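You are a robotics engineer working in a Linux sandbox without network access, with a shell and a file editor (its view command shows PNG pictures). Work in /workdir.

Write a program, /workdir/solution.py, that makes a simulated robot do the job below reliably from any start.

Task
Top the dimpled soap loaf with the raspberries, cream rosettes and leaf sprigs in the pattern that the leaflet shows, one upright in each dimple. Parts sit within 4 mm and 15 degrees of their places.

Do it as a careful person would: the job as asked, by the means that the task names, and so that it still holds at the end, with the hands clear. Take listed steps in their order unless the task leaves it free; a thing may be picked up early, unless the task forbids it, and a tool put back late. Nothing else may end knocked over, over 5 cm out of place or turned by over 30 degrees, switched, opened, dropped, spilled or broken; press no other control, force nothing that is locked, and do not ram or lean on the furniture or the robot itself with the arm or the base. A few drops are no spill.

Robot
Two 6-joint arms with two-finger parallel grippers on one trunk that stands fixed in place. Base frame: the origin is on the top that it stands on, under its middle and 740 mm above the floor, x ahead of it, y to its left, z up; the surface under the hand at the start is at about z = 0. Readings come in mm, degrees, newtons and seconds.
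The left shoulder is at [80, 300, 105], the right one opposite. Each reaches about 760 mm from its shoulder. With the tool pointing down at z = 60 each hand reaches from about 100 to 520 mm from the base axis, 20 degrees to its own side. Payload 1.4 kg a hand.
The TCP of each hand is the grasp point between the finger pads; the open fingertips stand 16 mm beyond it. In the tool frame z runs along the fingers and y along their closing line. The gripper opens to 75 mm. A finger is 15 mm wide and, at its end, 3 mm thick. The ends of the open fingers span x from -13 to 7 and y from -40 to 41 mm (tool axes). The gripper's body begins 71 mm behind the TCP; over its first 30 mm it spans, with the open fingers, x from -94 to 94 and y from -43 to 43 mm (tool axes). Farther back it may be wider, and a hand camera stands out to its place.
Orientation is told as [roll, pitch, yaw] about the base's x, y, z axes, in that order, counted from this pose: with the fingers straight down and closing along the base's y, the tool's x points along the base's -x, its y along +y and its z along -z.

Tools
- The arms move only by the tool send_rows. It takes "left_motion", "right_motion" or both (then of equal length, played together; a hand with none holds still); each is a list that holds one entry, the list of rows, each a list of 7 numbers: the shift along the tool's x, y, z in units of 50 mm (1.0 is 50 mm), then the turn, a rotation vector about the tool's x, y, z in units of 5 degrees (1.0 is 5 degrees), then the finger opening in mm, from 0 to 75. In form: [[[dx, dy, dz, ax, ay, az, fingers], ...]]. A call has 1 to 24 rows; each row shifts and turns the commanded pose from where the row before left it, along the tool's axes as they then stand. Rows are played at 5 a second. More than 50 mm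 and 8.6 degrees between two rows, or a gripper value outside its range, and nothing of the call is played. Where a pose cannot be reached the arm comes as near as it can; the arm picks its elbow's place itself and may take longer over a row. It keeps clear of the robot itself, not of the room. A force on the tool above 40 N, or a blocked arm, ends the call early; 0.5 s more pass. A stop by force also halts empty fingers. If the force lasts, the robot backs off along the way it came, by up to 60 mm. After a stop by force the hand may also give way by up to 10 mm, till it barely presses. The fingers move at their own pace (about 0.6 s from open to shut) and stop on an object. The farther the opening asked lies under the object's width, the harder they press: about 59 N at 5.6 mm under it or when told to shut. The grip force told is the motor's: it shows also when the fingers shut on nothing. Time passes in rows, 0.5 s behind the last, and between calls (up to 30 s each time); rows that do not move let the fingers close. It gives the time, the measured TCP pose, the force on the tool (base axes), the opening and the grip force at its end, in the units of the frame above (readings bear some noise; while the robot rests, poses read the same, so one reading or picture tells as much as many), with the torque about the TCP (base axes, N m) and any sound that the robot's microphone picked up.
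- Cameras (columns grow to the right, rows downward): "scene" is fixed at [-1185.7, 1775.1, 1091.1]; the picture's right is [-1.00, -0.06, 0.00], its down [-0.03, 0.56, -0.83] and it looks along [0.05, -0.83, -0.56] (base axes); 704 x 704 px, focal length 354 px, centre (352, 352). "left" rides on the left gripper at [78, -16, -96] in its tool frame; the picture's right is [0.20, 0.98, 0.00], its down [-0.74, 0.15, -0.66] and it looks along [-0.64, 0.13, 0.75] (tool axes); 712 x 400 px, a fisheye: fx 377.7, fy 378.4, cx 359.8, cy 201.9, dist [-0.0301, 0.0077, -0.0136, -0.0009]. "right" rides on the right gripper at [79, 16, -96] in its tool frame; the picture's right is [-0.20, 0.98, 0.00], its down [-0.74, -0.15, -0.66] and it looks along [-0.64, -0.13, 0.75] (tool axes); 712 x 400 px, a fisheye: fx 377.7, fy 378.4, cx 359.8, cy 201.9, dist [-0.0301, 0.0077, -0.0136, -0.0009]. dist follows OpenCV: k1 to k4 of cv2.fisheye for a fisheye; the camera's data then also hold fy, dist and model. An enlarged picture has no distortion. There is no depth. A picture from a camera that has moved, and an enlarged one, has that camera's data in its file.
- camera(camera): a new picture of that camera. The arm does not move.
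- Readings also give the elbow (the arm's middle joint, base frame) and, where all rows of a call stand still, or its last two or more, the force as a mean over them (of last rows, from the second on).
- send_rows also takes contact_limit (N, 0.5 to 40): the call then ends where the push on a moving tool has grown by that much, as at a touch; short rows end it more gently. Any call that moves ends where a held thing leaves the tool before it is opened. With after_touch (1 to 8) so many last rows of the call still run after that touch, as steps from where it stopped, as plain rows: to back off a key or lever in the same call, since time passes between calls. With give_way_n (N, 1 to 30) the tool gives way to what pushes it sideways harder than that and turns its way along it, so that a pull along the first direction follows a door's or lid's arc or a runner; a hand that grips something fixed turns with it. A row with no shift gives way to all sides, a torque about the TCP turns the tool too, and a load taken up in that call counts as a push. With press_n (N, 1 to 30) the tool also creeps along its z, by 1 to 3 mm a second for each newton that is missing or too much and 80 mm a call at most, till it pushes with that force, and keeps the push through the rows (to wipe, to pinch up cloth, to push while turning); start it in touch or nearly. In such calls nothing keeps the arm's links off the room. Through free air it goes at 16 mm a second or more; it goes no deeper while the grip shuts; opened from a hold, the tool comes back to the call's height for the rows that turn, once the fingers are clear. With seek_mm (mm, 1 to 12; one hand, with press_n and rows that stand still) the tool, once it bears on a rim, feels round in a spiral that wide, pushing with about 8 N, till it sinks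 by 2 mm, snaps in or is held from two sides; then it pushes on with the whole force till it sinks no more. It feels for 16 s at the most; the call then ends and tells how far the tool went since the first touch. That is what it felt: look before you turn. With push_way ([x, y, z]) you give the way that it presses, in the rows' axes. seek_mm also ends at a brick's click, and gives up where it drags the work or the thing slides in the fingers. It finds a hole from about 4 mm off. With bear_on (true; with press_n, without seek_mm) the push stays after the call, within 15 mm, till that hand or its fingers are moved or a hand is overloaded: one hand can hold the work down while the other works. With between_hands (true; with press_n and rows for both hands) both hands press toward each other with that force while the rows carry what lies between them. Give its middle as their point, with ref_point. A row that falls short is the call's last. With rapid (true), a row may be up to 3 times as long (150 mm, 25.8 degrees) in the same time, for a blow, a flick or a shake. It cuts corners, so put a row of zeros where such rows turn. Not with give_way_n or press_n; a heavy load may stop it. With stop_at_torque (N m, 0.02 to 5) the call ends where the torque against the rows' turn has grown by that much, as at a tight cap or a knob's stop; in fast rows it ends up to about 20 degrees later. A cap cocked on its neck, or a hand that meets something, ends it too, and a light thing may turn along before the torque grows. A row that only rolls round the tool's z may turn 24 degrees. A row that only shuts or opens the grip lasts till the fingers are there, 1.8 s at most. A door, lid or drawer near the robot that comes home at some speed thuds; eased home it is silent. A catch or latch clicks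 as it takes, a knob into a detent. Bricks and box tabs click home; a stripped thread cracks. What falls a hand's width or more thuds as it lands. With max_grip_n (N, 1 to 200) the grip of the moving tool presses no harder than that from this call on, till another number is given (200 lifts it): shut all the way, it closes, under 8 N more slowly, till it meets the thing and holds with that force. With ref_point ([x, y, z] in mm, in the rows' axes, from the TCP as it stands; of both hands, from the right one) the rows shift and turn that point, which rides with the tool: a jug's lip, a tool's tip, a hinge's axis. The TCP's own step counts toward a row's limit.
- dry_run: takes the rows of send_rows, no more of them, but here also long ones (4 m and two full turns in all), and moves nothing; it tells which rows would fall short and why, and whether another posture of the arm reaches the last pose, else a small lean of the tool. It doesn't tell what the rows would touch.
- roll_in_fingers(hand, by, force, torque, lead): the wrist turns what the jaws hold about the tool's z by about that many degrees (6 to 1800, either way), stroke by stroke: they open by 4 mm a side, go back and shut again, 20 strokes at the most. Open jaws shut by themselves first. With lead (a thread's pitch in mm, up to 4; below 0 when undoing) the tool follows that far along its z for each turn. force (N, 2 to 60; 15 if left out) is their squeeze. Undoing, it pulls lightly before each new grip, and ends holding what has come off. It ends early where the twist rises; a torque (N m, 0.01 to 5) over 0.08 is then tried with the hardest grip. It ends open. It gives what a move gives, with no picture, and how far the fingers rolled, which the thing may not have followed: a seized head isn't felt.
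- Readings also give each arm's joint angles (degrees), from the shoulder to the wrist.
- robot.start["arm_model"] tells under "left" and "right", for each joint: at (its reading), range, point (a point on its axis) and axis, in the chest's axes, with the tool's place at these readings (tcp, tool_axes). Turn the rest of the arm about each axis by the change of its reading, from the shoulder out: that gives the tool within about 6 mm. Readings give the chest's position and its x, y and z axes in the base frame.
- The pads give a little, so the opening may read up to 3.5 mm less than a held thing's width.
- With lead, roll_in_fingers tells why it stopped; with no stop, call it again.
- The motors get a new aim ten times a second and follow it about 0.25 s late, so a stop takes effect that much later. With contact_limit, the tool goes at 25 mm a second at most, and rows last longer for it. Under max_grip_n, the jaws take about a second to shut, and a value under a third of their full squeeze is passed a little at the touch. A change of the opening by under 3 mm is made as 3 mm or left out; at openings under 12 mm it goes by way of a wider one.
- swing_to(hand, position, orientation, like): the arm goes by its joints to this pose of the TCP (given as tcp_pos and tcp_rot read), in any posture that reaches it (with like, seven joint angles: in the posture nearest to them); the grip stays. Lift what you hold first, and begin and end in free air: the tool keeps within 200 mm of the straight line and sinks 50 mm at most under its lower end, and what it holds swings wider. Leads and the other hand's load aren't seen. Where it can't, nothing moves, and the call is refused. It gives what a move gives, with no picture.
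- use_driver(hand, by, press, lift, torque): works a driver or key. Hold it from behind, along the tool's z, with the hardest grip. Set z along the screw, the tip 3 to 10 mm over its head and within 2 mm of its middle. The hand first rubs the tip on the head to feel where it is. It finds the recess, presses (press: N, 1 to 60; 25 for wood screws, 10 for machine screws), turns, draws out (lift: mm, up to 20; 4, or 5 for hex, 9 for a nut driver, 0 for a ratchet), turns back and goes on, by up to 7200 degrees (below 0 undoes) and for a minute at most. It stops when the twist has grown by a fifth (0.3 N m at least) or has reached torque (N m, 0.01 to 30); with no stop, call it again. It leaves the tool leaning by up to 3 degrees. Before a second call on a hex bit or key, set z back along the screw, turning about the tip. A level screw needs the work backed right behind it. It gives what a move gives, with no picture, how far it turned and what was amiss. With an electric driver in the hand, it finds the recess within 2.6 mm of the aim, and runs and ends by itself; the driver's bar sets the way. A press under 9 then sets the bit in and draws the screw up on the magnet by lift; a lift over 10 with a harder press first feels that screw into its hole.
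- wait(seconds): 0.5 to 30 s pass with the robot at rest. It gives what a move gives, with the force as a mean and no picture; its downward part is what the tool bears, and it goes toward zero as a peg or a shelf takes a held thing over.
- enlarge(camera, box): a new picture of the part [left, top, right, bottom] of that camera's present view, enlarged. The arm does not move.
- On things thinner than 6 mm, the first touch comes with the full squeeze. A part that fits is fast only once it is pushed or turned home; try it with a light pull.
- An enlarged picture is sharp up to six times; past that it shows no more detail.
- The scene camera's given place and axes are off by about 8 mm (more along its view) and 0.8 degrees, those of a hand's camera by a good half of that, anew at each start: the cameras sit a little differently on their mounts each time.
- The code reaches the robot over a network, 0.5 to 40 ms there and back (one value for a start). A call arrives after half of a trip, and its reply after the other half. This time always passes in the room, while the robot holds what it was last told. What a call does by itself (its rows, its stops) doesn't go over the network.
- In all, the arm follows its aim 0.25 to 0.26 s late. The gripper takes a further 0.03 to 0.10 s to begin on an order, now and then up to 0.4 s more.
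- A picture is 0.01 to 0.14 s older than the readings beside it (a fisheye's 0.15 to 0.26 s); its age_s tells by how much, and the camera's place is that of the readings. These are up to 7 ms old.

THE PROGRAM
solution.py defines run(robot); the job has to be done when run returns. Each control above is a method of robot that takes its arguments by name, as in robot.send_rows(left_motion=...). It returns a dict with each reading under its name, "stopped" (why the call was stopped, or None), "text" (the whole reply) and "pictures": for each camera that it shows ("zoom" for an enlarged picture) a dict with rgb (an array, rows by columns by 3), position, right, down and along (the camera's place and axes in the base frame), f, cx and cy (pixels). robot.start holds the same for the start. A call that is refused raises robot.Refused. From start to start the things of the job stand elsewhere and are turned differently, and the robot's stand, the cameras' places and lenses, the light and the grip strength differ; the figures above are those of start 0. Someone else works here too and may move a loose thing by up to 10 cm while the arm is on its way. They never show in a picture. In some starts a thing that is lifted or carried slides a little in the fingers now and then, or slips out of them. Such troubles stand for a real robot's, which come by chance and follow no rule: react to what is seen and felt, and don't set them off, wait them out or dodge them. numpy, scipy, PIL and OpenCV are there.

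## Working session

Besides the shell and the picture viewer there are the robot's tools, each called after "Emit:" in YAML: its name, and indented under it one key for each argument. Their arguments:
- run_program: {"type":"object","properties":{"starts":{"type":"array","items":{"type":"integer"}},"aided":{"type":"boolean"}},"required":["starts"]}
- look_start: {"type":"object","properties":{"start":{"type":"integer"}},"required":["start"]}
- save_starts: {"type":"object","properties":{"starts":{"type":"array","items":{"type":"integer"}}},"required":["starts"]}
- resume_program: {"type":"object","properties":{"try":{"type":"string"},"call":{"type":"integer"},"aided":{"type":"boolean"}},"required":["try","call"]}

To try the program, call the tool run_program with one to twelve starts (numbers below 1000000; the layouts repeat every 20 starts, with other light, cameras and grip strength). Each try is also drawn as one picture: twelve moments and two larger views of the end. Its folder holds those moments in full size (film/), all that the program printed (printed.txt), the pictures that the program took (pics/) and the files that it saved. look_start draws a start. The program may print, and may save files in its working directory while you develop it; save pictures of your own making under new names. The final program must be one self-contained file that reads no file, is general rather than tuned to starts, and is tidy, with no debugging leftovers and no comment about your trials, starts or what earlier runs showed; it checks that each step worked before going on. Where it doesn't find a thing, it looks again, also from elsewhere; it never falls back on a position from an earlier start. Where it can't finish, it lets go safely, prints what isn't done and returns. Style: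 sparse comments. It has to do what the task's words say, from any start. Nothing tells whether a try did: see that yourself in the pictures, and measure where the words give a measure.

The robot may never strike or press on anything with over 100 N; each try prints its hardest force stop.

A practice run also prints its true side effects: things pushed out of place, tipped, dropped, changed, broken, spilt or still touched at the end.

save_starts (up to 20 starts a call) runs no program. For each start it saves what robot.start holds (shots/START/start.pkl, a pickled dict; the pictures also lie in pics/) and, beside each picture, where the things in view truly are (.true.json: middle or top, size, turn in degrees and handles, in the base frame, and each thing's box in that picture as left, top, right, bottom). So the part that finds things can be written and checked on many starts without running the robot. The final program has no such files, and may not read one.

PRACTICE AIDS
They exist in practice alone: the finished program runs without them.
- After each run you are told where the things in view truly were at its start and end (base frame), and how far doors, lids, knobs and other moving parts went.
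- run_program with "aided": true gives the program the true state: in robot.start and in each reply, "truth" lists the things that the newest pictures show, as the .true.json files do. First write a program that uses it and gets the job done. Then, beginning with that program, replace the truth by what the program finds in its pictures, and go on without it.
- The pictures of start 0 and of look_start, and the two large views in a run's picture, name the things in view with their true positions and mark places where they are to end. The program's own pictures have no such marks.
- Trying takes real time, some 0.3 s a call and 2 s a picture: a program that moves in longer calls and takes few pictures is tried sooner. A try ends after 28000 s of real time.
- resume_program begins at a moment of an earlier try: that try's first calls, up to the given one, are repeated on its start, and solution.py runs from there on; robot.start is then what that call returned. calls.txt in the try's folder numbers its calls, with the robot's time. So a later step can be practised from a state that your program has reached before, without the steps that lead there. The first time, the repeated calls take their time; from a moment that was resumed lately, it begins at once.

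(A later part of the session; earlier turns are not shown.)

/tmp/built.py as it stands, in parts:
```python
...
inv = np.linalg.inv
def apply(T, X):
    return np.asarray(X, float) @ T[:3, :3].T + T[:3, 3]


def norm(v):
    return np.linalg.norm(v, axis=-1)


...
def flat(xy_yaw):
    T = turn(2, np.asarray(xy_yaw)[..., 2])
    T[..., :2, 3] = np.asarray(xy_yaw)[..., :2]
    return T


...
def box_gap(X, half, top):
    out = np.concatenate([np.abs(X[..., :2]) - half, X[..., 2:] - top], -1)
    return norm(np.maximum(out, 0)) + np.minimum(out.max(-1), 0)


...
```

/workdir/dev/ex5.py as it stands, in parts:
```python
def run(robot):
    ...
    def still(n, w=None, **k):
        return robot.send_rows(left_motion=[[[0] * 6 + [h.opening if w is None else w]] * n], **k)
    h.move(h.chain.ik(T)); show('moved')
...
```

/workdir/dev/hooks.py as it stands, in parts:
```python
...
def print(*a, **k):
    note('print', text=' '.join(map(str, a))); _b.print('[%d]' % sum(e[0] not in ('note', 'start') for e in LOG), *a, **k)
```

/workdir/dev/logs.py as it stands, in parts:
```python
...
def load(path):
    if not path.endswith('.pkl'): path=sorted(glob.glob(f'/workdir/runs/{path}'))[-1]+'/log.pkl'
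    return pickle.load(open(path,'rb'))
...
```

```bash
cd /workdir/dev; cat hooks.py rec.py sub.py replay.py lib.py; cat ex8.py; ls
```

```text
# ---- development only: what the job saw and did
import builtins as _b
REC = [None]
def _wrap(owner, name, after):
    old = owner[name] if isinstance(owner, dict) else getattr(owner, name)
    def new(*a, **k):
        r = old(*a, **k); after(r, *a, **k); return r
    if isinstance(owner, dict): owner[name] = new
    else: setattr(owner, name, new)
def _enter(owner, name, before):
    old = getattr(owner, name)
    def new(*a, **k):
        before(*a, **k); return old(*a, **k)
    setattr(owner, name, new)
def _stack():
    import sys; f = sys._getframe(); out = []
    while f:
        n = f.f_code.co_name
        if n not in ('new', '_stack', '<lambda>', 'run', 'work', '<module>') and n[0] != '_' and f.f_globals is globals(): out.append(n)
        f = f.f_back
    return '<'.join(out)
JOB = [None]
def _scene():
    s = JOB[0].scene
    return dict(loaf=s.loaf.T, card=s.card.T, trays=[t.T for t in s.trays], topped={i: s.pattern[i] for i in s.topped}, pattern=s.pattern, loose=[(p.kind, p.T) for p in s.loose], stands=len(JOB[0].calibration.stands))
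def _looked(p, hand):
    p.index = len(LOG) - 1
    note('look', side=hand.side, pose=p.hand, q=hand.q, play=hand.play, w=hand.width, mount=hand.camera.mount, cast=hand.camera.cast.copy(), errors=hand.errors,
         held=None if hand.held is None else (hand.held.kind, hand.held.T), scene=_scene(), where=_stack(), others=[(h.side, h.angles) for h in JOB[0].hands])
def _name(m):
    s = JOB[0].scene
    return 'loaf' if m is s.loaf else 'card' if m is s.card else 'tray%d' % s.trays.index(m)
def _added(ok, c, h, p, m, T, info, new=False):
    note('add', ok=ok, name=_name(m), new=new, misfit=c.misfit, T=m.T, fit=T, info=info, hand=p.hand, model=h.chain.fk(h.angles) @ twist(h.errors[3]), sighting=c.sightings[-1][1:] if ok else None)
    if new and ok and len(c.stands) > len(c.landmarks): print('new stand', _name(m), stand_of(m.T).round(1))
_enter(Job, 'work', lambda j: JOB.__setitem__(0, j))
_wrap(Hand, 'look', _looked)
_wrap(Calibration, 'add', _added)
_wrap(Watcher, 'look', lambda p, j, h, *a: note('looked', hand=p.hand, shows=[_name(m) for m in p.shows], scene=_scene()))
_wrap(Hand, 'move', lambda r, h, *g, **k: note('move', side=h.side, goal=g[-1], pose=h.pose, q=h.q, cmd=h.command, bias=h.bias.copy(), where=_stack()))
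_wrap(Hand, 'grip', lambda r, h, w: note('grip', side=h.side, to=w, w=h.width, pose=h.pose, where=_stack()))
_wrap(globals(), 'fit_part', lambda r, v, kind, guess, *a, **k: 'note_parts' in _stack() or 'attitude' in _stack() or note('part', pic=v[0][0].index, kind=kind, guess=guess, eye=v[0][0].eye, T=r and r.T, share=r and r.share(), n=r and len(r.found), where=_stack()))
_enter(Job, 'pick', lambda j, h, part, g: note('pick', side=h.side, kind=part.kind, T=part.T, grasp=g))
_enter(Job, 'place', lambda j, h, d, *a: note('place', side=h.side, kind=h.held.kind, dimple=d, grip=h.held.T))
_wrap(Job, 'carry', lambda r, j, h, g: note('carried', goal=r[0], site=j.site(r[0])))
_wrap(Job, 'lower', lambda r, j, h, G, *a: note('lowered', ok=r, G=G, lean=a[0], pose=h.pose, held=h.held.T))
def print(*a, **k):
    note('print', text=' '.join(map(str, a))); _b.print('[%d]' % sum(e[0] not in ('note', 'start') for e in LOG), *a, **k)


# ---- development only: records every call
import pickle as _pk, time as _time, traceback as _tb
LOG = []
def note(tag, **kw): LOG.append(('note', tag, kw))
class Recorder:
    def __init__(s, robot):
        s._r = robot; s.start = robot.start; s.Refused = robot.Refused; s.n = 0; s.truth = robot.start.get('truth')
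        LOG.append(('start', {}, s._pack(robot.start)))
    def _pack(s, r):
        d = {k: v for k, v in r.items() if k != 'pictures'}; d['pictures'] = {}
        for c, p in r.get('pictures', {}).items():
            p = dict(p); p['png'] = cv2.imencode('.png', p.pop('rgb'), [cv2.IMWRITE_PNG_COMPRESSION, 1])[1].tobytes(); d['pictures'][c] = p
        return d
    def __getattr__(s, name):
        def call(**kw):
            r = getattr(s._r, name)(**kw); s.n += 1
            if r.get('truth'): s.truth = r['truth']
            LOG.append((name, kw, s._pack(r)))
            return r
        return call
_run = run
def run(robot):
    t0 = _time.time()
    try: _run(Recorder(robot))
    except Exception: _tb.print_exc(file=__import__('sys').stdout)
    finally:
        _pk.dump(LOG, open('log.pkl', 'wb')); print('real %.0f s, cpu %.0f s, %d entries' % (_time.time() - t0, _time.process_time(), len(LOG)))
def sub(f,*pairs):
    s=open(f).read()
    for a,b in zip(pairs[::2],pairs[1::2]):
        assert s.count(a)==1,(f,a,s.count(a)); s=s.replace(a,b)
    open(f,'w').write(s)
"""re-runs a try's own program on its recorded replies, up to a call"""
from logs import *
import types, os
np.set_printoptions(precision=1,suppress=True,linewidth=190,floatmode='fixed',sign=' ')
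class Stop(BaseException): pass
class Replay:
    class Refused(Exception): pass
    def __init__(s,L,upto): s.calls=[e for e in L if e[0] not in('note','start')]; s.start=unpack(L[0][2]); s.n=0; s.upto=upto
    def __getattr__(s,name):
        def call(**kw):
            if s.n>=min(s.upto,len(s.calls)): raise Stop
            t,k,r=s.calls[s.n]; assert t==name,(s.n,t,name); s.n+=1
            return unpack(r)
        return call
def replay(run,upto,patch=None,src=None):
    path=sorted(glob.glob('/workdir/runs/'+run))[-1]
    src=src or open(path+'/solution.py').read().split('# ---- development only')[0]
    S=types.ModuleType('S'); S.note=lambda *a,**k:None; S.print=lambda *a,**k:None; exec(compile(src,'sol','exec'),S.__dict__)
    robot=Replay(load(path+'/log.pkl'),upto); job=S.Job(robot); S.Stop=Stop; S.robot=robot
    if patch: patch(S,job)
    try: job.work()
    except Stop: pass
    return S,job
from logs import *
from data import build, start_pose
import copy, os
np.set_printoptions(precision=1,suppress=True,linewidth=190,floatmode='fixed',sign=' ')
def looks(S, path):
    """every picture of a run as a dict with a lazily built Picture"""
    L=load(path+'/log.pkl'); start=unpack(L[0][2]); n=0; out=[]; known={}
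    cams={s:S.Camera(start['pictures'][s],start_pose(S,start,s)) for s in('left','right')}
    for i,(t,kw,r) in enumerate(L):
        if t not in('note','start'): n+=1
        if t in('camera','start'):
            for x in r.get('truth') or []:
                if x['size'][0]>60: known[x['name']]=x
        if t=='note' and kw=='look':
            d=dict(r,n=n,i=i,reply=L[i-1][2],truth=L[i-1][2].get('truth'),known=dict(known),run=os.path.basename(path),start=start,after=[])
            def pic(d=d):
                c=copy.copy(cams[d['side']]); c.mount=d['mount']; c.cast=d['cast']
                d['rgb']=unpack(d['reply'])['pictures'][d['side']]['rgb']
                return S.Picture(c,d['rgb'],d['w'],d['pose'])
            d['pic']=pic; out.append(d)
        elif t=='note' and out: out[-1]['after'].append((kw,r))
    for d in out:
        for k,v in known.items(): d['known'].setdefault(k,v)
    return out
def runs(*pats): return [p for pat in pats for p in sorted(glob.glob('/workdir/runs/'+pat))]
def draw(rgb,pic,X,col=(0,255,255)):
    for u in pic.project(X): cv2.circle(rgb,tuple(np.round(u*16).astype(int)),8,col,-1,cv2.LINE_AA,4)


# ---- experiment: slide-in with deliberate errors; dropped parts from several sides
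def run(robot):
    job = Job(robot); JOB[0] = job; scene = job.scene
    rng = np.random.default_rng(int(abs(robot.start['left_tcp_pos'][0]) * 1000))
    for hand in job.hands: job.draw_back(hand)
    for hand in job.hands: job.get_ready(hand)
    job.find_loaf()
    for hand in job.hands: job.calibrate(hand)
    job.find_leaflet(); job.find_parts(8)
    errors = list(rng.permutation([3, -3, 2.5, -2.5, 3.5, -3.5, 3, -3]))
    lower = job.lower
    def wrong(hand, G):
        e = errors.pop() if errors else 0; note('error', e=e)
        lower(hand, shift(*unit(-G[:3, 0] * (1, 1, 0)) * e) @ G)
    job.lower = wrong
    def nearest(kind): return sorted((p for p in scene.loose if p.kind == kind and not hasattr(p, 'dropped')), key=lambda p: min(norm(p.middle - h.chain.base) for h in job.hands))
    for kind in [1, 1, 1, 1, 1, 1, 2, 2]:
        try:
            job.recover()
            for goal in [i for i in job.vacant() if scene.pattern[i] == kind]:
                way = nearest(kind) and job.plan(nearest(kind), goal)
                if way:
                    job.pick(*way); job.place(way[0], goal); break
        except Mishap as m: print(m)
    try: job.inspect()
    except Mishap as m: print(m)
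    KIND = {'rasp': 0, 'crea': 1, 'leaf': 2}; drops = []
    for kind, where in zip([1, 1, 1, 1, 1, 0, 0, 0, 0, 0, 2, 2, 2], rng.permutation(list('ttttttyyyylll'))):
        try:
            job.recover()
            if kind == 1:
                i = [i for i in scene.topped if scene.pattern[i] == 1][0]; scene.topped.remove(i); scene.loose.append(Part(1, scene.seat(i))); parts = scene.loose[-1:]
            else: parts = nearest(kind)
            for k in range(12):
                if where == 't': C = job.clearings((250, rng.uniform(-300, 300), 0))[:5]; site = C[rng.integers(len(C))]
                elif where == 'l': site = scene.loaf.T @ shift(rng.uniform(-120, 120), rng.uniform(-15, 15), 105)
                else: site = scene.trays[rng.integers(2)].T @ shift(*rng.uniform(-50, 50, 2), 40)
                way = parts and job.plan(parts, site)
                if way: break
            else: continue
            hand = way[0]; job.pick(*way)
            G = job.hold(hand, site, hand.held.T)[1]
            job.travel(hand, job.above(hand, G))
            T = hand.pose @ turn(1, rng.choice([-1, 1]) * 0.3)
            if hand.slack(hand.angles_for(T)) > 0 and scene.gap(hand, hand.angles_for(T)) > 3: hand.move(T)
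            hand.grip(45); hand.held = None; drops.append((kind, hand.pose[:3, 3] * (1, 1, 0) + (88 if where == 'l' else 12) * UP))
            note('dropped', kind=kind, at=drops[-1][1])
            job.note_parts(*job.survey(drops[-1][1][None], np.ones(1), 250))
            mine = [y for y in robot.truth if y['size'][0] < 40 and KIND[y['name'][:4]] == kind]
            if not mine: continue
            y = min(mine, key=lambda y: norm((y['centre'] - drops[-1][1])[:2]) - 40 * (y['tilt'] > 5)); c = np.array(y['centre'])
            print('dropped', where, kind, drops[-1][1].round(), c, y['tilt'])
            scene.loose = [p for p in scene.loose if norm(p.middle - c) > 14]
            part = Part(kind, shift(*c - 10 * UP)); part.dropped = True; scene.loose.append(part)
            if y['tilt'] > 20 or rng.random() < 0.3:
                a = rng.uniform(0, 7)
                for k in range(3):
                    job.survey(c[None], np.ones(1), 170, unit(UP + apply(turn(2, a + 2.1 * k), (0.8, 0, 0))))
                ways = [(*job.hold(h, part.T, grip_with(kind, t)), h) for h in job.hands for t in (0, 0.2)]
                merit, G, hand = max(ways, key=lambda w: w[0])
                if merit > NO_WAY:
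                    job.employ(hand); hand.opening = OPEN; job.travel(hand, job.above(hand, G)); job.look(hand, c)
                    hand.move(raised(G, 36)); job.look(hand, c); hand.move(raised(G, 26)); job.look(hand, c)
        except Exception as m: print(repr(m))
    try: job.inspect()
    except Mishap as m: print(m)
    for hand in job.hands: job.park(hand)
a1.py
a2.py
a3.py
a4.py
a5.py
b1.py
b2.py
c1.py
c10.py
c2.py
c3.py
c4.py
c5.py
c6.py
c7.py
c8.py
c9.py
cam.py
d1.py
d2.py
data.py
e1.py
e2.py
ex1.py
ex2.py
ex3.py
ex4.py
ex5.py
ex6.py
ex7.py
ex8.py
ex9.py
ex_common.py
f1.py
f2.py
f3.py
final.py
fing.pkl
fing.py
fing2.py
g0.py
g1.py
g2.py
g3.py
g4.py
g5.py
h1.py
h2.py
hooks.py
insp.py
kin.py
lay.py
lib.py
loaf1.py
logs.py
mk.sh
mock.py
mounts.pkl
nom.pkl
old
p1_geom.py
p2_camera.py
p3_track.py
p4_calib.py
p5_parts.py
p6_hand.py
p7_job.py
pv.py
rec.py
replay.py
rows.npy
sub.py
t1.py
t10.py
t11.py
t12.py
t13.py
t14.py
t15.py
t16.py
t2.py
t3.py
t4.py
t5.py
t6.py
t7.py
t8.py
t9.py
view.py
x.py
```

```bash
cd /workdir/dev; cat g0.py g3.py; echo ------; cat g5.py; echo -----; cat f2.py; echo ----; cat d1.py
```

```text
"""views of loose parts with their true tilt, for the standing/lying test: g0.py OUT PATTERN..."""
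from lib import *
import sys,pickle
S=build('p1_geom.py','p2_camera.py','p3_track.py','p4_calib.py','p5_parts.py','p6_hand.py')
KIND={'rasp':0,'crea':1,'leaf':2}; out=[]; rng=np.random.default_rng(0)
for path in runs(*sys.argv[2:]):
    mem=[]
    for j,d in enumerate(looks(S,path)):
        r=[r for k,r in d['after'] if k=='looked']
        if not r or not d['truth'] or r[0]['scene']['card'] is None: continue
        H=r[0]['hand']; sc=r[0]['scene']; eye=(H@d['mount'])[:3,3]; Ws=[]
        for name,E,step in (('dimpled soap loaf',sc['loaf'],np.pi),('raspberry tray',sc['trays'][0],np.pi/2),('rosette tray',sc['trays'][1],np.pi/2)):
            if E is not None and name in d['known']:
                x=d['known'][name]; ty=x['yaw']*S.DEG; ty+=step*np.round((S.stand_of(E)[2]-ty)/step); Ws.append((np.array(x['centre']),E@S.inv(S.flat((*x['centre'][:2],ty)))))
        def est(c):
            c=np.array(c); w=np.array([1/(20+S.norm(c-o))**3 for o,W in Ws]); w[0]*=1+1e3*(c[2]>60); return w@[S.apply(W,c) for o,W in Ws]/w.sum()
        things=[y for y in d['truth'] if y['name'][:4] in KIND and y['size'][0]<40]
        others=[(KIND[o['name'][:4]],est(o['centre'])) for o in things]
        others+=[(k,c) for k,c in [(k,S.apply(sc['loaf'],S.DIMPLES[i]+6*S.UP)) for i,k in sc['topped'].items()]+[(k,S.apply(T,10*S.UP)) for k,T in sc['loose']] if k==2 and all(S.norm(c-o)>15 for _,o in others)]
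        for y,(kind,c) in zip(things,others):
            if S.norm(c-eye)>290 or (d['held'] is not None and S.norm(c-H[:3,3])<25): continue
            out.append(dict(run=os.path.basename(path),j=j,n=d['n'],kind=kind,c=c,true=tuple(y['centre']),tilt=y['tilt'],yaw=y['yaw'],H=H,dist=S.norm(c-eye),angle=np.degrees(np.arccos(S.unit(eye-c)[2])),where=d['where'],others=[o for o in others if 5<S.norm(o[1]-c)<70],loaf=sc['loaf']))
pickle.dump(out,open(sys.argv[1],'wb'))
import collections
c=collections.Counter((o['run'],o['kind'],o['true'],o['tilt']) for o in out if o['tilt']>40)
print(len(out),len(c),sum(c.values()),collections.Counter((k[1],k[3],k[2][2]) for k in c))
import pickle,numpy as np,collections
np.set_printoptions(precision=2,suppress=True,linewidth=200)
D=pickle.load(open('/tmp/g2a.pkl','rb'))+pickle.load(open('/tmp/g2b.pkl','rb'))
G=collections.defaultdict(list)
for o in D:
    if o['R'][:,2].min()>35: G[o['run'],o['kind'],o['true'],o['tilt']].append(o)
for name,sel in (('pick',lambda o:'survey' not in o['where']),('survey',lambda o:'survey' in o['where']),('all',lambda o:True)):
  for kind in range(3):
    for ly in (0,1):
        m=[];s0=[]
        for k,V in G.items():
            V=[o for o in V if sel(o)]
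            if k[1]==kind and (k[3]>40)==ly and len(V)>1:
                s=np.mean([o['R'][:,0] for o in V],0); m.append(s[0]-s[1:].max()); s0.append(s[0])
        if m: print(name,'RWL'[kind],'lying' if ly else 'stand',len(m),'margin',np.percentile(m,[0,5,25,50,75,95,100]),'s0',np.percentile(s0,[0,5,50,95,100]))
------
"""candidates of spot_parts in survey pictures, with features"""
from lib import *
import sys,pickle
S=build('p1_geom.py','p2_camera.py','p3_track.py','p4_calib.py','p5_parts.py','p6_hand.py')
D=pickle.load(open('/tmp/g0.pkl','rb')); by={}
for o in D: by.setdefault((o['run'],o['j']),[]).append(o)
def lying(kind,c,yaw): return S.shift(*c)@S.turn(2,yaw)@S.turn(1,(104,100,100)[kind]*S.DEG)@S.shift(0,0,-S.HEIGHTS[kind]/2)
def spots(picture,free,floor):
    cell=1.5; xs,ys=(np.arange(c-420,c+420,cell) for c in picture.eye[:2,3])
    X=S.grid(xs,ys,[floor+10]).reshape(len(xs),len(ys),3); uv=picture.project(X)
    seen=(S.sample(free,uv)>1)&(S.unit(picture.eye[:3,3]-X)[...,2]>0.5)
    plan=S.sample(picture.tone,uv)@np.array([S.RED,S.YELLOW,0.3*S.LIGHT]).T
    plan=np.uint8(np.clip(plan*110+(80,80,-80),0,255))
    dev=S.norm(np.float32(plan)-cv2.medianBlur(plan,31))
    r=S.norm(S.grid(np.arange(-14,15),np.arange(-14,15),[0])).reshape(29,29)*cell; disc,ring=r<9,(r>15)&(r<21)
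    out=[]
    for cap in (22,12):
        odd=np.float32(np.minimum(dev/cap,1)*seen); out.append(cv2.filter2D(odd,-1,disc/disc.sum()-ring/ring.sum()))
    score=np.maximum(*out)
    for i,j in np.argwhere((score==S.ndimage.maximum_filter(score,13))&(score>0.2)):
        T=S.shift(xs[i],ys[j],floor); tone=S.core_tone(picture,free,T)
        if tone is not None and S.likeness(tone).max()>-0.03: yield int(S.likeness(tone).argmax()),T,out[0][i,j],out[1][i,j],S.likeness(tone).max()
rows=[];real=[]
for path in runs('014*')[int(sys.argv[2])::2]:
    for j,d in enumerate(looks(S,path)):
        r=[r for k,r in d['after'] if k=='looked']
        if not r or r[0]['scene']['card'] is None or 'survey' not in d['where'] or 'inspect' in d['where']: continue
        sc=r[0]['scene']; p=d['pic'](); p.put(r[0]['hand']); eye=p.eye[:3,3]
        free=p.free([S.apply(sc['loaf'],S.grid((-167,167),(-55,55),(0,102))),S.apply(sc['card'],S.CARD),S.grid((-45,45),(-45,45),(0,60))]+[S.grid((38,122),(y-105,y+105),(0,25)) for y in(-300,300)])
        T0=[o for o in by.get((d['run'],j),[]) if o['c'][2]<60]; known=[(k,S.apply(T,10*S.UP)) for k,T in sc['loose']]
        def inview(c): return float(S.sample(free,p.project(c+12*S.circle(12))).min())
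        hit=set()
        for kind,T,a,b,like in spots(p,free,4):
            c=S.apply(T,10*S.UP)
            if S.norm(c-eye)>290: continue
            m=[i for i,o in enumerate(T0) if S.norm((o['c']-c)[:2])<13]
            if not m and any(S.norm((q-c)[:2])<15 for k,q in known if k==2): continue
            o=T0[m[0]] if m else None
            if o and o['tilt']<5 and o['true'][2]>13.5 and not (o['kind']==1 and S.likeness(S.core_tone(p,free,S.shift(*c[:2]+25,-6)) if S.core_tone(p,free,S.shift(*c[:2]+25,-6)) is not None else np.zeros(3))[1]>-0.1): hit.add(m[0]); continue
            F=[S.fit_part([(p,free)],kind,S.shift(*c[:2],2))]+[S.fit_part([(p,free)],kind,lying(kind,c-3*S.UP,h*60*S.DEG),(4,4,0.01,1e-4,1e-4,0.3),(4,3,2.5)) for h in range(6)]
            uv=p.project(S.apply(T,S.grid((-6,-3,0,3,6),(-6,-3,0,3,6),[9]))); L=S.sample(p.tone,uv)@S.LIGHT
            rows.append(dict(run=d['run'],j=j,n=d['n'],kind=kind,c=c,a=a,b=b,like=like,real=o and (o['kind'],o['tilt'],o['true']),view=inview(c),sh=[f.share() if f else 0 for f in F],sc=[f.score() if f else 0 for f in F],tex=L.std(),dist=S.norm(c-eye)))
            if m: hit.add(m[0])
        for i,o in enumerate(T0):
            if (o['tilt']>40 or o['true'][2]<13.5) and inview(o['c'])>2 and o['angle']<55: real.append((o['kind'],o['tilt'],o['true'],d['run'],j,i in hit,o['dist']))
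pickle.dump((rows,real),open(sys.argv[1],'wb'))
-----
"""inspection features for every part that truly is in or on a dimple"""
from lib import *
import pickle,sys,itertools
S=build('p1_geom.py','p2_camera.py','p3_track.py','p4_calib.py','p5_parts.py','p6_hand.py')
KIND={'rasp':0,'crea':1,'leaf':2}
def inspections(pats,part):
    for path in runs(*pats)[part::2]:
        for isins,D in itertools.groupby(looks(S,path),lambda d:'inspect' in d['where']):
            if not isins: continue
            D=list(D); P=[]
            for d in D:
                r=[r for k,r in d['after'] if k=='looked'][0]
                if 'loaf' in r['shows']:
                    p=d['pic'](); p.put(S.inv(r['scene']['loaf'])@r['hand']); p.rgb=d['rgb']; p.n=d['n']; P.append(p)
            sc=r['scene']; x=D[-1]['known']['dimpled soap loaf']; yaw=S.stand_of(sc['loaf'])[2]; ty=x['yaw']*S.DEG; ty+=np.pi*np.round((yaw-ty)/np.pi)
            W=S.inv(S.flat((*x['centre'][:2],ty))); truth={}
            for d in D:
                for y in d['truth']:
                    if y['name'][:4] in KIND and y['size'][0]<40 and y['centre'][2]>60: truth[tuple(y['centre'])]=(KIND[y['name'][:4]],S.apply(W,y['centre']),y['tilt'])
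            truth=list(truth.values())
            for i,k in sc['topped'].items():
                if all(S.norm((t[1]-S.DIMPLES[i])[:2])>12 for t in truth): truth.append((k,S.DIMPLES[i]+8*S.UP,-1))
            yield path[-11:],P,truth
if __name__=='__main__':
  rows=[]
  for name,P,truth in inspections(sys.argv[3:],int(sys.argv[2])):
    parts=[S.Part(k,S.shift(*c-10*S.UP)) for k,c,t in truth]
    for (kind,c,tilt),me in zip(truth,parts):
        i=int(np.argmin(S.norm(S.DIMPLES-c))); q=S.Part(kind,S.shift(*S.DIMPLES[i]-4*S.UP)); V=[]
        for p in P:
            eye=p.eye[:3,3]
            if S.norm(q.middle-eye)<300: V.append((p,p.free([o.body() for o in parts if o is not me and S.norm(o.middle-q.middle)<70 and S.norm(o.middle-eye)<S.norm(q.middle-eye)])))
        fit=S.fit_part(V,q.kind,q.T,(3,3,2,0.2,0.2,1e-4),(4,3,2.5,2.5,2.5)); rigid=S.fit_part(V,q.kind,q.T,(1,1,0.01,1e-4,1e-4,1e-4),(3,2.5,2.5))
        if fit is None: rows.append((name,i,kind,(c-S.DIMPLES[i]),tilt,None)); continue
        d=S.inv(q.T)@fit.T
        rows.append((name,i,kind,(c-S.DIMPLES[i]),tilt,dict(c=S.apply(d,10*S.UP)-10*S.UP,tilt=d[:2,2]/S.DEG,share=fit.share(),score=fit.score(),n=len(fit.found),rigid=rigid.score())))
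  pickle.dump(rows,open(sys.argv[1],'wb'))
----
"""one line per pick/place"""
import sys; from logs import *
np.set_printoptions(precision=1,suppress=True,linewidth=220,floatmode='fixed',sign=' ')
from data import build
S=build('p1_geom.py','p2_camera.py','p3_track.py')
def f(v): return '-' if v is None else '('+' '.join('%4.1f'%x for x in np.ravel(v))+')'
def events(path):
    L=load(path+'/log.pkl'); n=0; big={}; out=[]; cur=None; truth=[]
    for t,kw,r in L:
        if t in('camera','start'):
            for x in r.get('truth') or []:
                if x['size'][0]>60: big.setdefault(x['name'],x)
    for i,(t,kw,r) in enumerate(L):
        if t not in('note','start'): n+=1
        if t in('camera','start'):
            truth=r.get('truth') or []
            for x in truth:
                if x['size'][0]>60: big[x['name']]=x
        if t=='send_rows': last=r
        if t!='note': continue
        if kw=='pick': cur=dict(n=n,side=r['side'],kind=r['kind'],grasp=r['grasp'],low=[],msg=[],inh=[],chk=[]); out.append(cur)
        if cur is None: continue
        if kw=='grip' and r['to']==0: cur.update(w=r['w'],force=last[r['side']+'_gripper_force'],gp=r['pose'])
        if kw=='look': look=r
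        if kw=='looked':
            H=r['hand']; sc=r['scene']; ax=S.unit(-H[:3,0]*(1,1,0)); A=np.array([ax,np.cross(S.UP,ax),S.UP])
            name,E=('dimpled soap loaf',sc['loaf']) if H[2,3]>65 else min(zip(('raspberry tray','rosette tray'),sc['trays']),key=lambda v:1e9 if v[1] is None else S.norm(v[1][:3,3]-H[:3,3]))
            if E is None or name not in big: continue
            x=big[name]; yaw=S.stand_of(E)[2]; step=np.pi/2 if 'berry' in name else np.pi if 'loaf' in name else np.pi/2
            ty=x['yaw']*S.DEG; ty+=step*np.round((yaw-ty)/step)
            W=E@S.inv(S.flat((*x['centre'][:2],ty)))
            parts=[(S.apply(W,y['centre']),y) for y in truth if y['size'][0]<40]
            if not parts: continue
            if look['held'] is not None:
                c,y=min(parts,key=lambda p:S.norm(p[0]-H[:3,3])); est=S.apply(H@look['held'][1],S.UP*y['size'][2]/2)
                if S.norm(c-H[:3,3])<20: cur['inh'].append((look['where'].split('<')[1][:5],A@(c-est),y['tilt'],A@(c-H[:3,3]),look['w']))
            elif 'site' in cur and look['where'].startswith('look<place'):
                c,y=min(parts,key=lambda p:S.norm(p[0]-cur['site'][:3,3]))
                cur['end']=(A@(c-cur['site'][:3,3]))[:2],y['centre'][2],y['tilt']
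        if kw=='carried': cur.update(site=r['site'],goal=r['goal'] if isinstance(r['goal'],int) else -1)
        if kw=='lowered':
            H=r['G']; ax=S.unit(-H[:3,0]*(1,1,0)); A=np.array([ax,np.cross(S.UP,ax),S.UP]); cur['low'].append((r['ok'],A@(r['pose']-H)[:3,3]))
        if kw=='part' and 'check_grip' in r['where']: cur['chk'].append(None if r['T'] is None else (r['T']-r['guess'])[2,3])
        if kw=='print': cur['msg'].append('SLIP' if 'left the tool' in r['text'] else r['text'][-28:])
    return out
def tilt(G): return np.arcsin(G[2,0]*-1)/S.DEG*-1
if __name__=='__main__':
  for path in sorted(glob.glob('/workdir/runs/'+sys.argv[1])):
    print(path)
    for c in events(path):
        if len(sys.argv)>2 and not eval(sys.argv[2]): continue
        print(c['n'],c['side'][0],'RWL'[c['kind']],'t%.0f'%(np.arcsin(-c['grasp'][2,0])/S.DEG),'w',c.get('w'),c.get('force'),' '.join('%s%s/%d'%(w[0],f(e),t) for w,e,t,p,_ in c['inh'][:1]+c['inh'][1:][-1:]),c['inh'] and f(c['inh'][0][3]) or '','d',c.get('goal'),' '.join(f(e) for ok,e in c['low']),'end',c.get('end') and (f(c['end'][0]),*c['end'][1:]),*c['msg'])
```

```bash
cd /workdir/dev; cat g2.py g4.py; echo -----; cat a1.py h2.py pv.py data.py logs.py; ls ../runs | sed 's/_start.*//' | uniq -c; df -h /workdir | tail -1
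```

```text
"""per-view scores of standing and lying hypotheses: g2.py OUT part nparts"""
from lib import *
import pickle,sys,collections,time
S=build('p1_geom.py','p2_camera.py','p3_track.py','p4_calib.py','p5_parts.py','p6_hand.py')
D=pickle.load(open('/tmp/g0.pkl','rb')); rng=np.random.default_rng(0)
D=[o for o in D if o['c'][2]<60 and o['dist']<240 and (o['tilt']>40 or o['tilt']<5)]
G=collections.defaultdict(list)
for o in D: G[o['run'],o['kind'],o['true'],o['tilt']].append(o)
sel=[]
for k,V in G.items():
    moved=k[2][2]<12.5 or (k[2][2]<13.5 and k[1]>0) or (k[1]==2 and k[2][2]<15)
    if k[3]>40 or moved or rng.random()<0.4:
        V=sorted(V,key=lambda o:o['dist']); pick=[o for o in V if o['where'].startswith('look<run') or 'pick' in o['where']][:3]; surv=[o for o in V if 'survey' in o['where']][:4]
        sel+=pick+surv
def lying(kind,c,yaw): return S.shift(*c)@S.turn(2,yaw)@S.turn(1,(104,100,100)[kind]*S.DEG)@S.shift(0,0,-S.HEIGHTS[kind]/2)
out=[]; names=sorted({o['run'] for o in sel})[int(sys.argv[2])::int(sys.argv[3])]
for name in names:
    Ls=looks(S,'/workdir/runs/'+name)
    for o in sorted((o for o in sel if o['run']==name),key=lambda o:o['j']):
        p=Ls[o['j']]['pic'](); p.put(o['H']); eye=p.eye[:3,3]; kind=o['kind']
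        floor=(o['true'][2]-(9 if o['tilt']>40 else S.HEIGHTS[kind]/2)>2)*4.0
        c=np.r_[o['c'][:2]+rng.normal(0,1.5,2),floor+9]
        bodies=[S.Part(k,S.shift(*q-10*S.UP)).body() for k,q in o['others'] if S.norm(q-eye)<S.norm(c-eye)]+[S.apply(o['loaf'],S.grid((-167,167),(-55,55),(0,82)))]
        free=p.free(bodies); R=[]
        for h in range(13):
            g=S.shift(*c[:2],floor) if h==0 else lying(kind,c,h*30*S.DEG)
            fit=S.fit_part([(p,free)],kind,g,(4,4,0.01,1e-4,1e-4,1e-4 if h==0 else 0.15))
            R.append((0,0,0,0,0,0) if fit is None else (fit.score(),fit.share(),len(fit.found),*S.apply(fit.T,S.UP*S.HEIGHTS[kind]/2)[:2],np.arctan2(fit.T[1,2],fit.T[0,2])))
        out.append(dict(o,R=np.array(R)))
pickle.dump(out,open(sys.argv[1],'wb')); print(len(out))
"""newly noted parts that aren't there"""
from lib import *
from view import mosaic
import sys
S=build('p1_geom.py','p2_camera.py','p3_track.py','p4_calib.py','p5_parts.py','p6_hand.py')
KIND={'rasp':0,'crea':1,'leaf':2}; ims=[]; labs=[]
for path in runs(*sys.argv[1:]):
    Ls=looks(S,path); seen=[]
    for d in Ls: seen+=[(KIND[y['name'][:4]],np.array(y['centre'])) for y in d['truth'] or [] if y['name'][:4] in KIND and y['size'][0]<40]
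    for a,b in zip(Ls,Ls[1:]):
        r=[r for k,r in a['after'] if k=='looked']
        if not r: continue
        old=r[0]['scene']['loose']
        for k,T in b['scene']['loose']:
            if k==2 or T[2,3]>60 or any(S.norm((T-O)[:3,3])<20 for _,O in old): continue
            if any(k==q and S.norm((c-T[:3,3])[:2])<22 for q,c in seen): continue
            p=a['pic'](); p.put(r[0]['hand']); u=p.project(S.apply(T,10*S.UP)); rgb=a['rgb'].copy()
            draw(rgb,p,S.apply(T,S.silhouette(S.SHAPES[k],(S.inv(T)@p.eye)[:3,3],5)[0]))
            free=p.free(); fit=S.fit_part([(p,free)],k,T); tone=S.core_tone(p,free,T)
            print(len(ims),a['run'][-7:],a['n'],k,T[:3,3],'dist %.0f'%S.norm(T[:3,3]-p.eye[:3,3]),fit and '%.2f %.2f %d'%(fit.share(),fit.score(),len(fit.found)))
            ims.append(cv2.getRectSubPix(rgb,(110,110),tuple(map(float,u)))); labs.append(len(ims)-1)
mosaic(ims[:30],8,'../pics/v.png',1.5,labs[:30])
-----
"""call trace: a1.py RUN from to"""
import sys; from logs import *; from d1 import f,S
L=load(sys.argv[1]); n=0
for t,kw,r in L:
    if t not in('note','start'): n+=1
    if t=='send_rows': last=r
    if not int(sys.argv[2])<=n<=int(sys.argv[3]) or t!='note': continue
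    w=r.get('where','').replace('<advance','')[:34]
    if kw=='move':
        g=r['goal']; print(n,r['side'][0],w,f(r['pose'][:3,3]),'miss '+f((r['pose']-g)[:3,3]) if g.ndim==2 else '','F',f(last[r['side']+'_ft_force']),'q',' '.join('%.0f'%v for v in r['q']/S.DEG),'bias',f(r['bias']/S.DEG))
    elif kw=='grip': print(n,w,r['to'],r['w'],f(r['pose'][:3,3]))
    elif kw=='look': lk=r
    elif kw=='looked': print(n,'look',lk['where'].split('<')[1],r['shows'],'jump',f((r['hand']-lk['pose'])[:3,3]))
    elif kw=='part': print(n,'  part',w,r['T'] is not None and (f((r['T']-r['guess'])[:3,3]),round(r['share'],2),r['n']))
    elif kw=='pick': print(n,'PICK',r['side'],r['kind'],f(r['T'][:3,3]))
    elif kw=='print': print(n,'>>',r['text'][:90])
"""lean-in results by deliberate error"""
from d1 import *
rows=[]
for path in sorted(glob.glob('/workdir/runs/'+sys.argv[1])):
    L=load(path+'/log.pkl'); seq=[]; out=[]; e=0; wait=False
    for t,k,r in L:
        if t!='note': continue
        if k=='error': e=r['e']
        if k=='move' and 'lower' in r['where']: seq.append((r['where'].startswith('reach'),r['pose']))
        if k=='lowered':
            G=r['G']; ax=S.unit(-G[:3,0]*(1,1,0))*np.sign(r['lean']); A=np.array([ax,np.cross(S.UP,ax),S.UP])
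            P=[A@(p-G)[:3,3] for w,p in seq]; n=[w for w,p in seq].index(False); out.append([e,np.sign(r['lean']),n,[P[n-1],P[n],P[-1]]]); seq=[]; wait=True
        if k=='grip' and wait and 'place' in r['where']: out[-1][3].append(A@(r['pose']-G)[:3,3]); wait=False
    for o,c in zip(out,[c for c in events(path) if c['low']]): rows.append((*o,c,path[-7:]))
res={}
for e,s,n,P,c,name in rows:
    if not c.get('end') or S.norm(c['end'][0])>9: continue
    i=c['inh'][-1] if len(c['inh'])>1 else None
    res.setdefault((c['kind'],e),[]).append(c['end'][2])
    if c['end'][2]>3: print(name,c['n'],e,s,'RWL'[c['kind']],'t%.0f'%(np.arcsin(-c['grasp'][2,0])/S.DEG),i and 'e%s'%f(i[1]*(s,1,1)),n,' '.join(f(p[[0,2]]) for p in P),f(c['end'][0]*s),c['end'][1:])
for k in sorted(res): print('RWL'[k[0]],k[1],res[k])
print('leans',np.unique([r[1] for r in rows],return_counts=True),'tries',np.bincount([r[2] for r in rows]))
for j,name in enumerate(('above','down','slid','open')): print(name,f(np.median([r[3][j] for r in rows],0)),f(np.std([r[3][j] for r in rows],0)))
import sys; from logs import *; from view import mosaic
def pics(run):
    L=load(run); n=0; out={}
    for t,kw,r in L:
        if t not in('note','start'): n+=1
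        if t in('camera','enlarge'): out[n]=r
    return out
if __name__=='__main__':
    P=pics(sys.argv[1]); ns=[min(P,key=lambda n:abs(n-int(x))) for x in sys.argv[3:]]
    ims=[list(unpack(P[n])['pictures'].values())[0]['rgb'] for n in ns]
    mode=sys.argv[2]
    if mode=='c': mosaic([im[30:260,215:505] for im in ims],min(3,len(ims)),'../pics/v.png',1.8,ns)
    elif mode=='z': mosaic([im[70:210,270:450] for im in ims],min(4,len(ims)),'../pics/v.png',2.2,ns)
    else: mosaic(ims,2,'../pics/v.png',1,ns)
from logs import *
import numpy as np
def survey(S, pat):
    """yields dicts: start, side, tag, q, way, w, data, truth"""
    out=[]
    for path in sorted(glob.glob(f'/workdir/runs/{pat}')):
        L=load(path+'/log.pkl'); start=unpack(L[0][2]); st=path.split('/')[-1]; things={}
        for t,kw,r in L:
            if t in('camera','start'):
                for x in r.get('truth',[]): things[(x['name'],tuple(x['centre']))]=x
        for i,(t,kw,r) in enumerate(L):
            if t=='camera':
                k=L[i-1][2]
                out.append(dict(run=st,start=start,side=k['side'],tag=k['tag_'],q=k['q'],way=k['way'],w=k['w'],data=unpack(r)['pictures'][k['side']],truth=r.get('truth'),things=list(things.values())))
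    return out
def old(S,pat='004_start*'):
    out=[]
    for path in sorted(glob.glob(f'/workdir/runs/{pat}')):
        L=pickle.load(open(path+'/log.pkl','rb')); start=L[0][1]; prev={}; way={}
        for t,r,k in L[1:]:
            side=k['side']; rd=k['read']; c=S.Chain(start,side)
            q=c.ik(S.pose(S.Rotation.from_euler('xyz',rd[side+'_tcp_rot'],degrees=True).as_matrix(),rd[side+'_tcp_pos'])@S.DOWN@S.TIP)
            way[side]=np.clip(way.get(side,0)+(q-prev.get(side,q))/(0.15*S.DEG),-1,1); prev[side]=q
            if side in r['pictures']: out.append(dict(run=path.split('/')[-1],start=start,side=side,tag=t,q=q,way=way[side],w=rd[side+'_grip_width'],data=r['pictures'][side],truth=r.get('truth'),things=r.get('truth')))
    return out
def start_pose(S,start,side): return S.pose(S.Rotation.from_euler('xyz',start[side+'_tcp_rot'],degrees=True).as_matrix(),start[side+'_tcp_pos'])@S.DOWN@S.TIP
def build(*files):
    import types
    m=types.ModuleType('S'); src=''.join(open('/workdir/dev/'+f).read() for f in files); open('/tmp/built.py','w').write(src)
    exec(compile(src,'/tmp/built.py','exec'),m.__dict__); return m
import pickle, glob, cv2, numpy as np
def load(path):
    if not path.endswith('.pkl'): path=sorted(glob.glob(f'/workdir/runs/{path}'))[-1]+'/log.pkl'
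    return pickle.load(open(path,'rb'))
def unpack(r):
    r=dict(r); r['pictures']={c:dict(p,rgb=cv2.imdecode(np.frombuffer(p['png'],np.uint8),1)) for c,p in r['pictures'].items()}
    return r
      1 002
      1 003
      4 004
      1 005
      4 006
      2 007
      2 008
      8 009
      4 010
      2 011
      4 012
     12 013
     12 014
      6 015
/dev/vda        252G  7.3G   74G   9% /
```

```bash
cd /workdir/dev; cat > s1.py <<'EOF'
"""natural slips: where the hand was, where the part came to rest"""
import sys; from logs import *; from d1 import f,S
KIND={'rasp':0,'crea':1,'leaf':2}
for path in [p for pat in sys.argv[1:] for p in sorted(glob.glob('/workdir/runs/'+pat))]:
    L=load(path+'/log.pkl'); n=0; seen=[]; slips=[]; big={}; kind=None; npick=0
    for i,(t,kw,r) in enumerate(L):
        if t not in('note','start'): n+=1
        if t in('camera','start'):
            for x in r.get('truth') or []:
                if x['size'][0]>60: big[x['name']]=x
                elif x['name'][:4] in KIND: seen.append((n,KIND[x['name'][:4]],tuple(x['centre']),x['tilt']))
        if t=='note' and kw=='pick': kind=r['kind']; npick+=1; src=r['T'][:3,3]
        if t=='send_rows' and r['stopped'] and 'left the tool' in r['text']:
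            side='left' if 'left_motion' in kw else 'right'; slips.append((n,npick,kind,r[side+'_tcp_pos'],src,dict(big)))
    for n,npick,kind,p,src,big in slips:
        old=[c for m,k,c,t in seen if m<n]
        new=[(m,c,t) for m,k,c,t in seen if n<m<n+40 and k==kind and all(S.norm(np.subtract(c,o))>3 for o in old)]
        x=big['dimpled soap loaf']; W=S.inv(S.flat((*x['centre'][:2],x['yaw']*S.DEG)))
        g=lambda c:'%.0f'%S.box_gap(S.apply(W,c),S.OUTER,999) if hasattr(S,'box_gap') else '%.0f'%(np.abs(S.apply(W,c)[:2])-S.OUTER).max()
        print(path[-11:],n,'pick',npick,'RWL'[kind],'from',f(src),'hand',f(p),g(p),'->',new and (f(new[0][1]),new[0][2],g(new[0][1])))
EOF
python s1.py '009*' '01*'
```

```text
/009_start1 154 pick 4 R from (265.1 239.1  4.0) hand (267.9 240.6 48.7) 114 -> ('(196.0 -50.0 122.0)', 3, '-51')
/009_start1 218 pick 8 R from (224.0 331.1  4.0) hand (223.2 329.0 44.9) 210 -> ('(258.0 39.0 122.0)', 1, '-32')
/009_start1 319 pick 14 W from (367.6 -351.8  4.0) hand (362.8 -353.9 53.2) 288 -> ('(364.0 -352.0 15.0)', 0, '287')
010_start15 290 pick 16 R from (367.5 185.3  4.0) hand (366.2 179.9 48.2) 56 -> ('(321.0  7.0 82.0)', 129, '-29')
/012_start5 101 pick 1 R from (108.1 161.5  4.0) hand (107.0 149.1 52.6) 136 -> ('(97.0 162.0 15.0)', 4, '150')
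/012_start5 208 pick 5 R from (112.8 82.5  4.0) hand (109.6 69.5 51.9) 99 -> ('(99.0 74.0 14.0)', 0, '110')
/012_start5 225 pick 6 R from (113.8 82.3  4.0) hand (109.3 73.0 62.5) 100 -> ('(99.0 74.0 14.0)', 0, '110')
/012_start5 273 pick 8 R from (220.5 118.5  4.0) hand (213.5 112.0 57.5) 110 -> ('(270.0 -101.0 124.0)', 1, '-52')
/012_start7 83 pick 1 R from (178.6 328.4  4.0) hand (182.7 327.9 52.1) 108 -> ('(177.0 325.0 14.0)', 0, '107')
/012_start7 141 pick 3 R from (181.1 281.8  4.0) hand (179.9 -31.4 113.7) -28 -> ('(178.0 -31.0 83.0)', 0, '-26')
/012_start7 224 pick 5 R from (227.0 282.5  4.0) hand (268.2 170.7 149.5) 68 -> ('(263.0 212.0 10.0)', 0, '77')
/012_start7 508 pick 11 W from (167.3 -199.5  4.0) hand (187.8 91.4 168.5) -34 -> ('(223.0 21.0 85.0)', 74, '-23')
/012_start7 542 pick 12 W from (167.8 -243.0  4.0) hand (168.0 -240.5 64.2) 93 -> ('(166.0 -252.0 15.0)', 0, '103')
/012_start9 78 pick 1 R from (284.5 291.0  4.0) hand (265.9 291.7 46.4) 75 -> ('(275.0 288.0 14.0)', 0, '71')
/012_start9 94 pick 2 R from (286.4 288.9  4.0) hand (266.8 291.0 47.4) 74 -> ('(276.0 288.0 14.0)', 0, '71')
/012_start9 115 pick 3 R from (286.7 289.0  4.0) hand (269.4 288.8 47.0) 72 -> ('(274.0 354.0 14.0)', 0, '137')
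/012_start9 140 pick 4 R from (281.8 350.2  4.0) hand (263.7 349.9 44.9) 133 -> []
/012_start9 161 pick 5 R from (286.5 284.6  4.0) hand (272.4 289.2 47.4) 72 -> ('(281.0 288.0 14.0)', 0, '71')
/012_start9 181 pick 6 R from (287.4 286.1  4.0) hand (274.4 290.4 48.6) 73 -> []
013_start11 118 pick 2 R from (225.1 275.6  4.0) hand (219.7 277.5 54.9) 131 -> ('(253.0 -83.0 128.0)', 2, '-28')
013_start15 83 pick 1 R from (271.7 190.6  4.0) hand (272.0 183.1 125.8) 80 -> ('(290.0 196.0 14.0)', 0, '88')
/013_start5 264 pick 8 R from (181.0 162.5  4.0) hand (188.6 83.7 161.0) 147 -> ('(229.0 115.0 13.0)', 104, '194')
/013_start5 378 pick 13 W from (543.4 -300.2  4.0) hand (531.4 -293.9 132.0) 157 -> ('(545.0 -312.0 13.0)', 100, '177')
/015_start3 363 pick 15 W from (314.4 -199.8  4.0) hand (318.7 -189.7 30.8) 111 -> ('(325.0 -211.0 15.0)', 0, '133')
/015_start7 356 pick 13 W from (211.0 -241.7  4.0) hand (220.4 -242.7 138.5) 112 -> ('(223.0 -236.0 13.0)', 100, '107')
```

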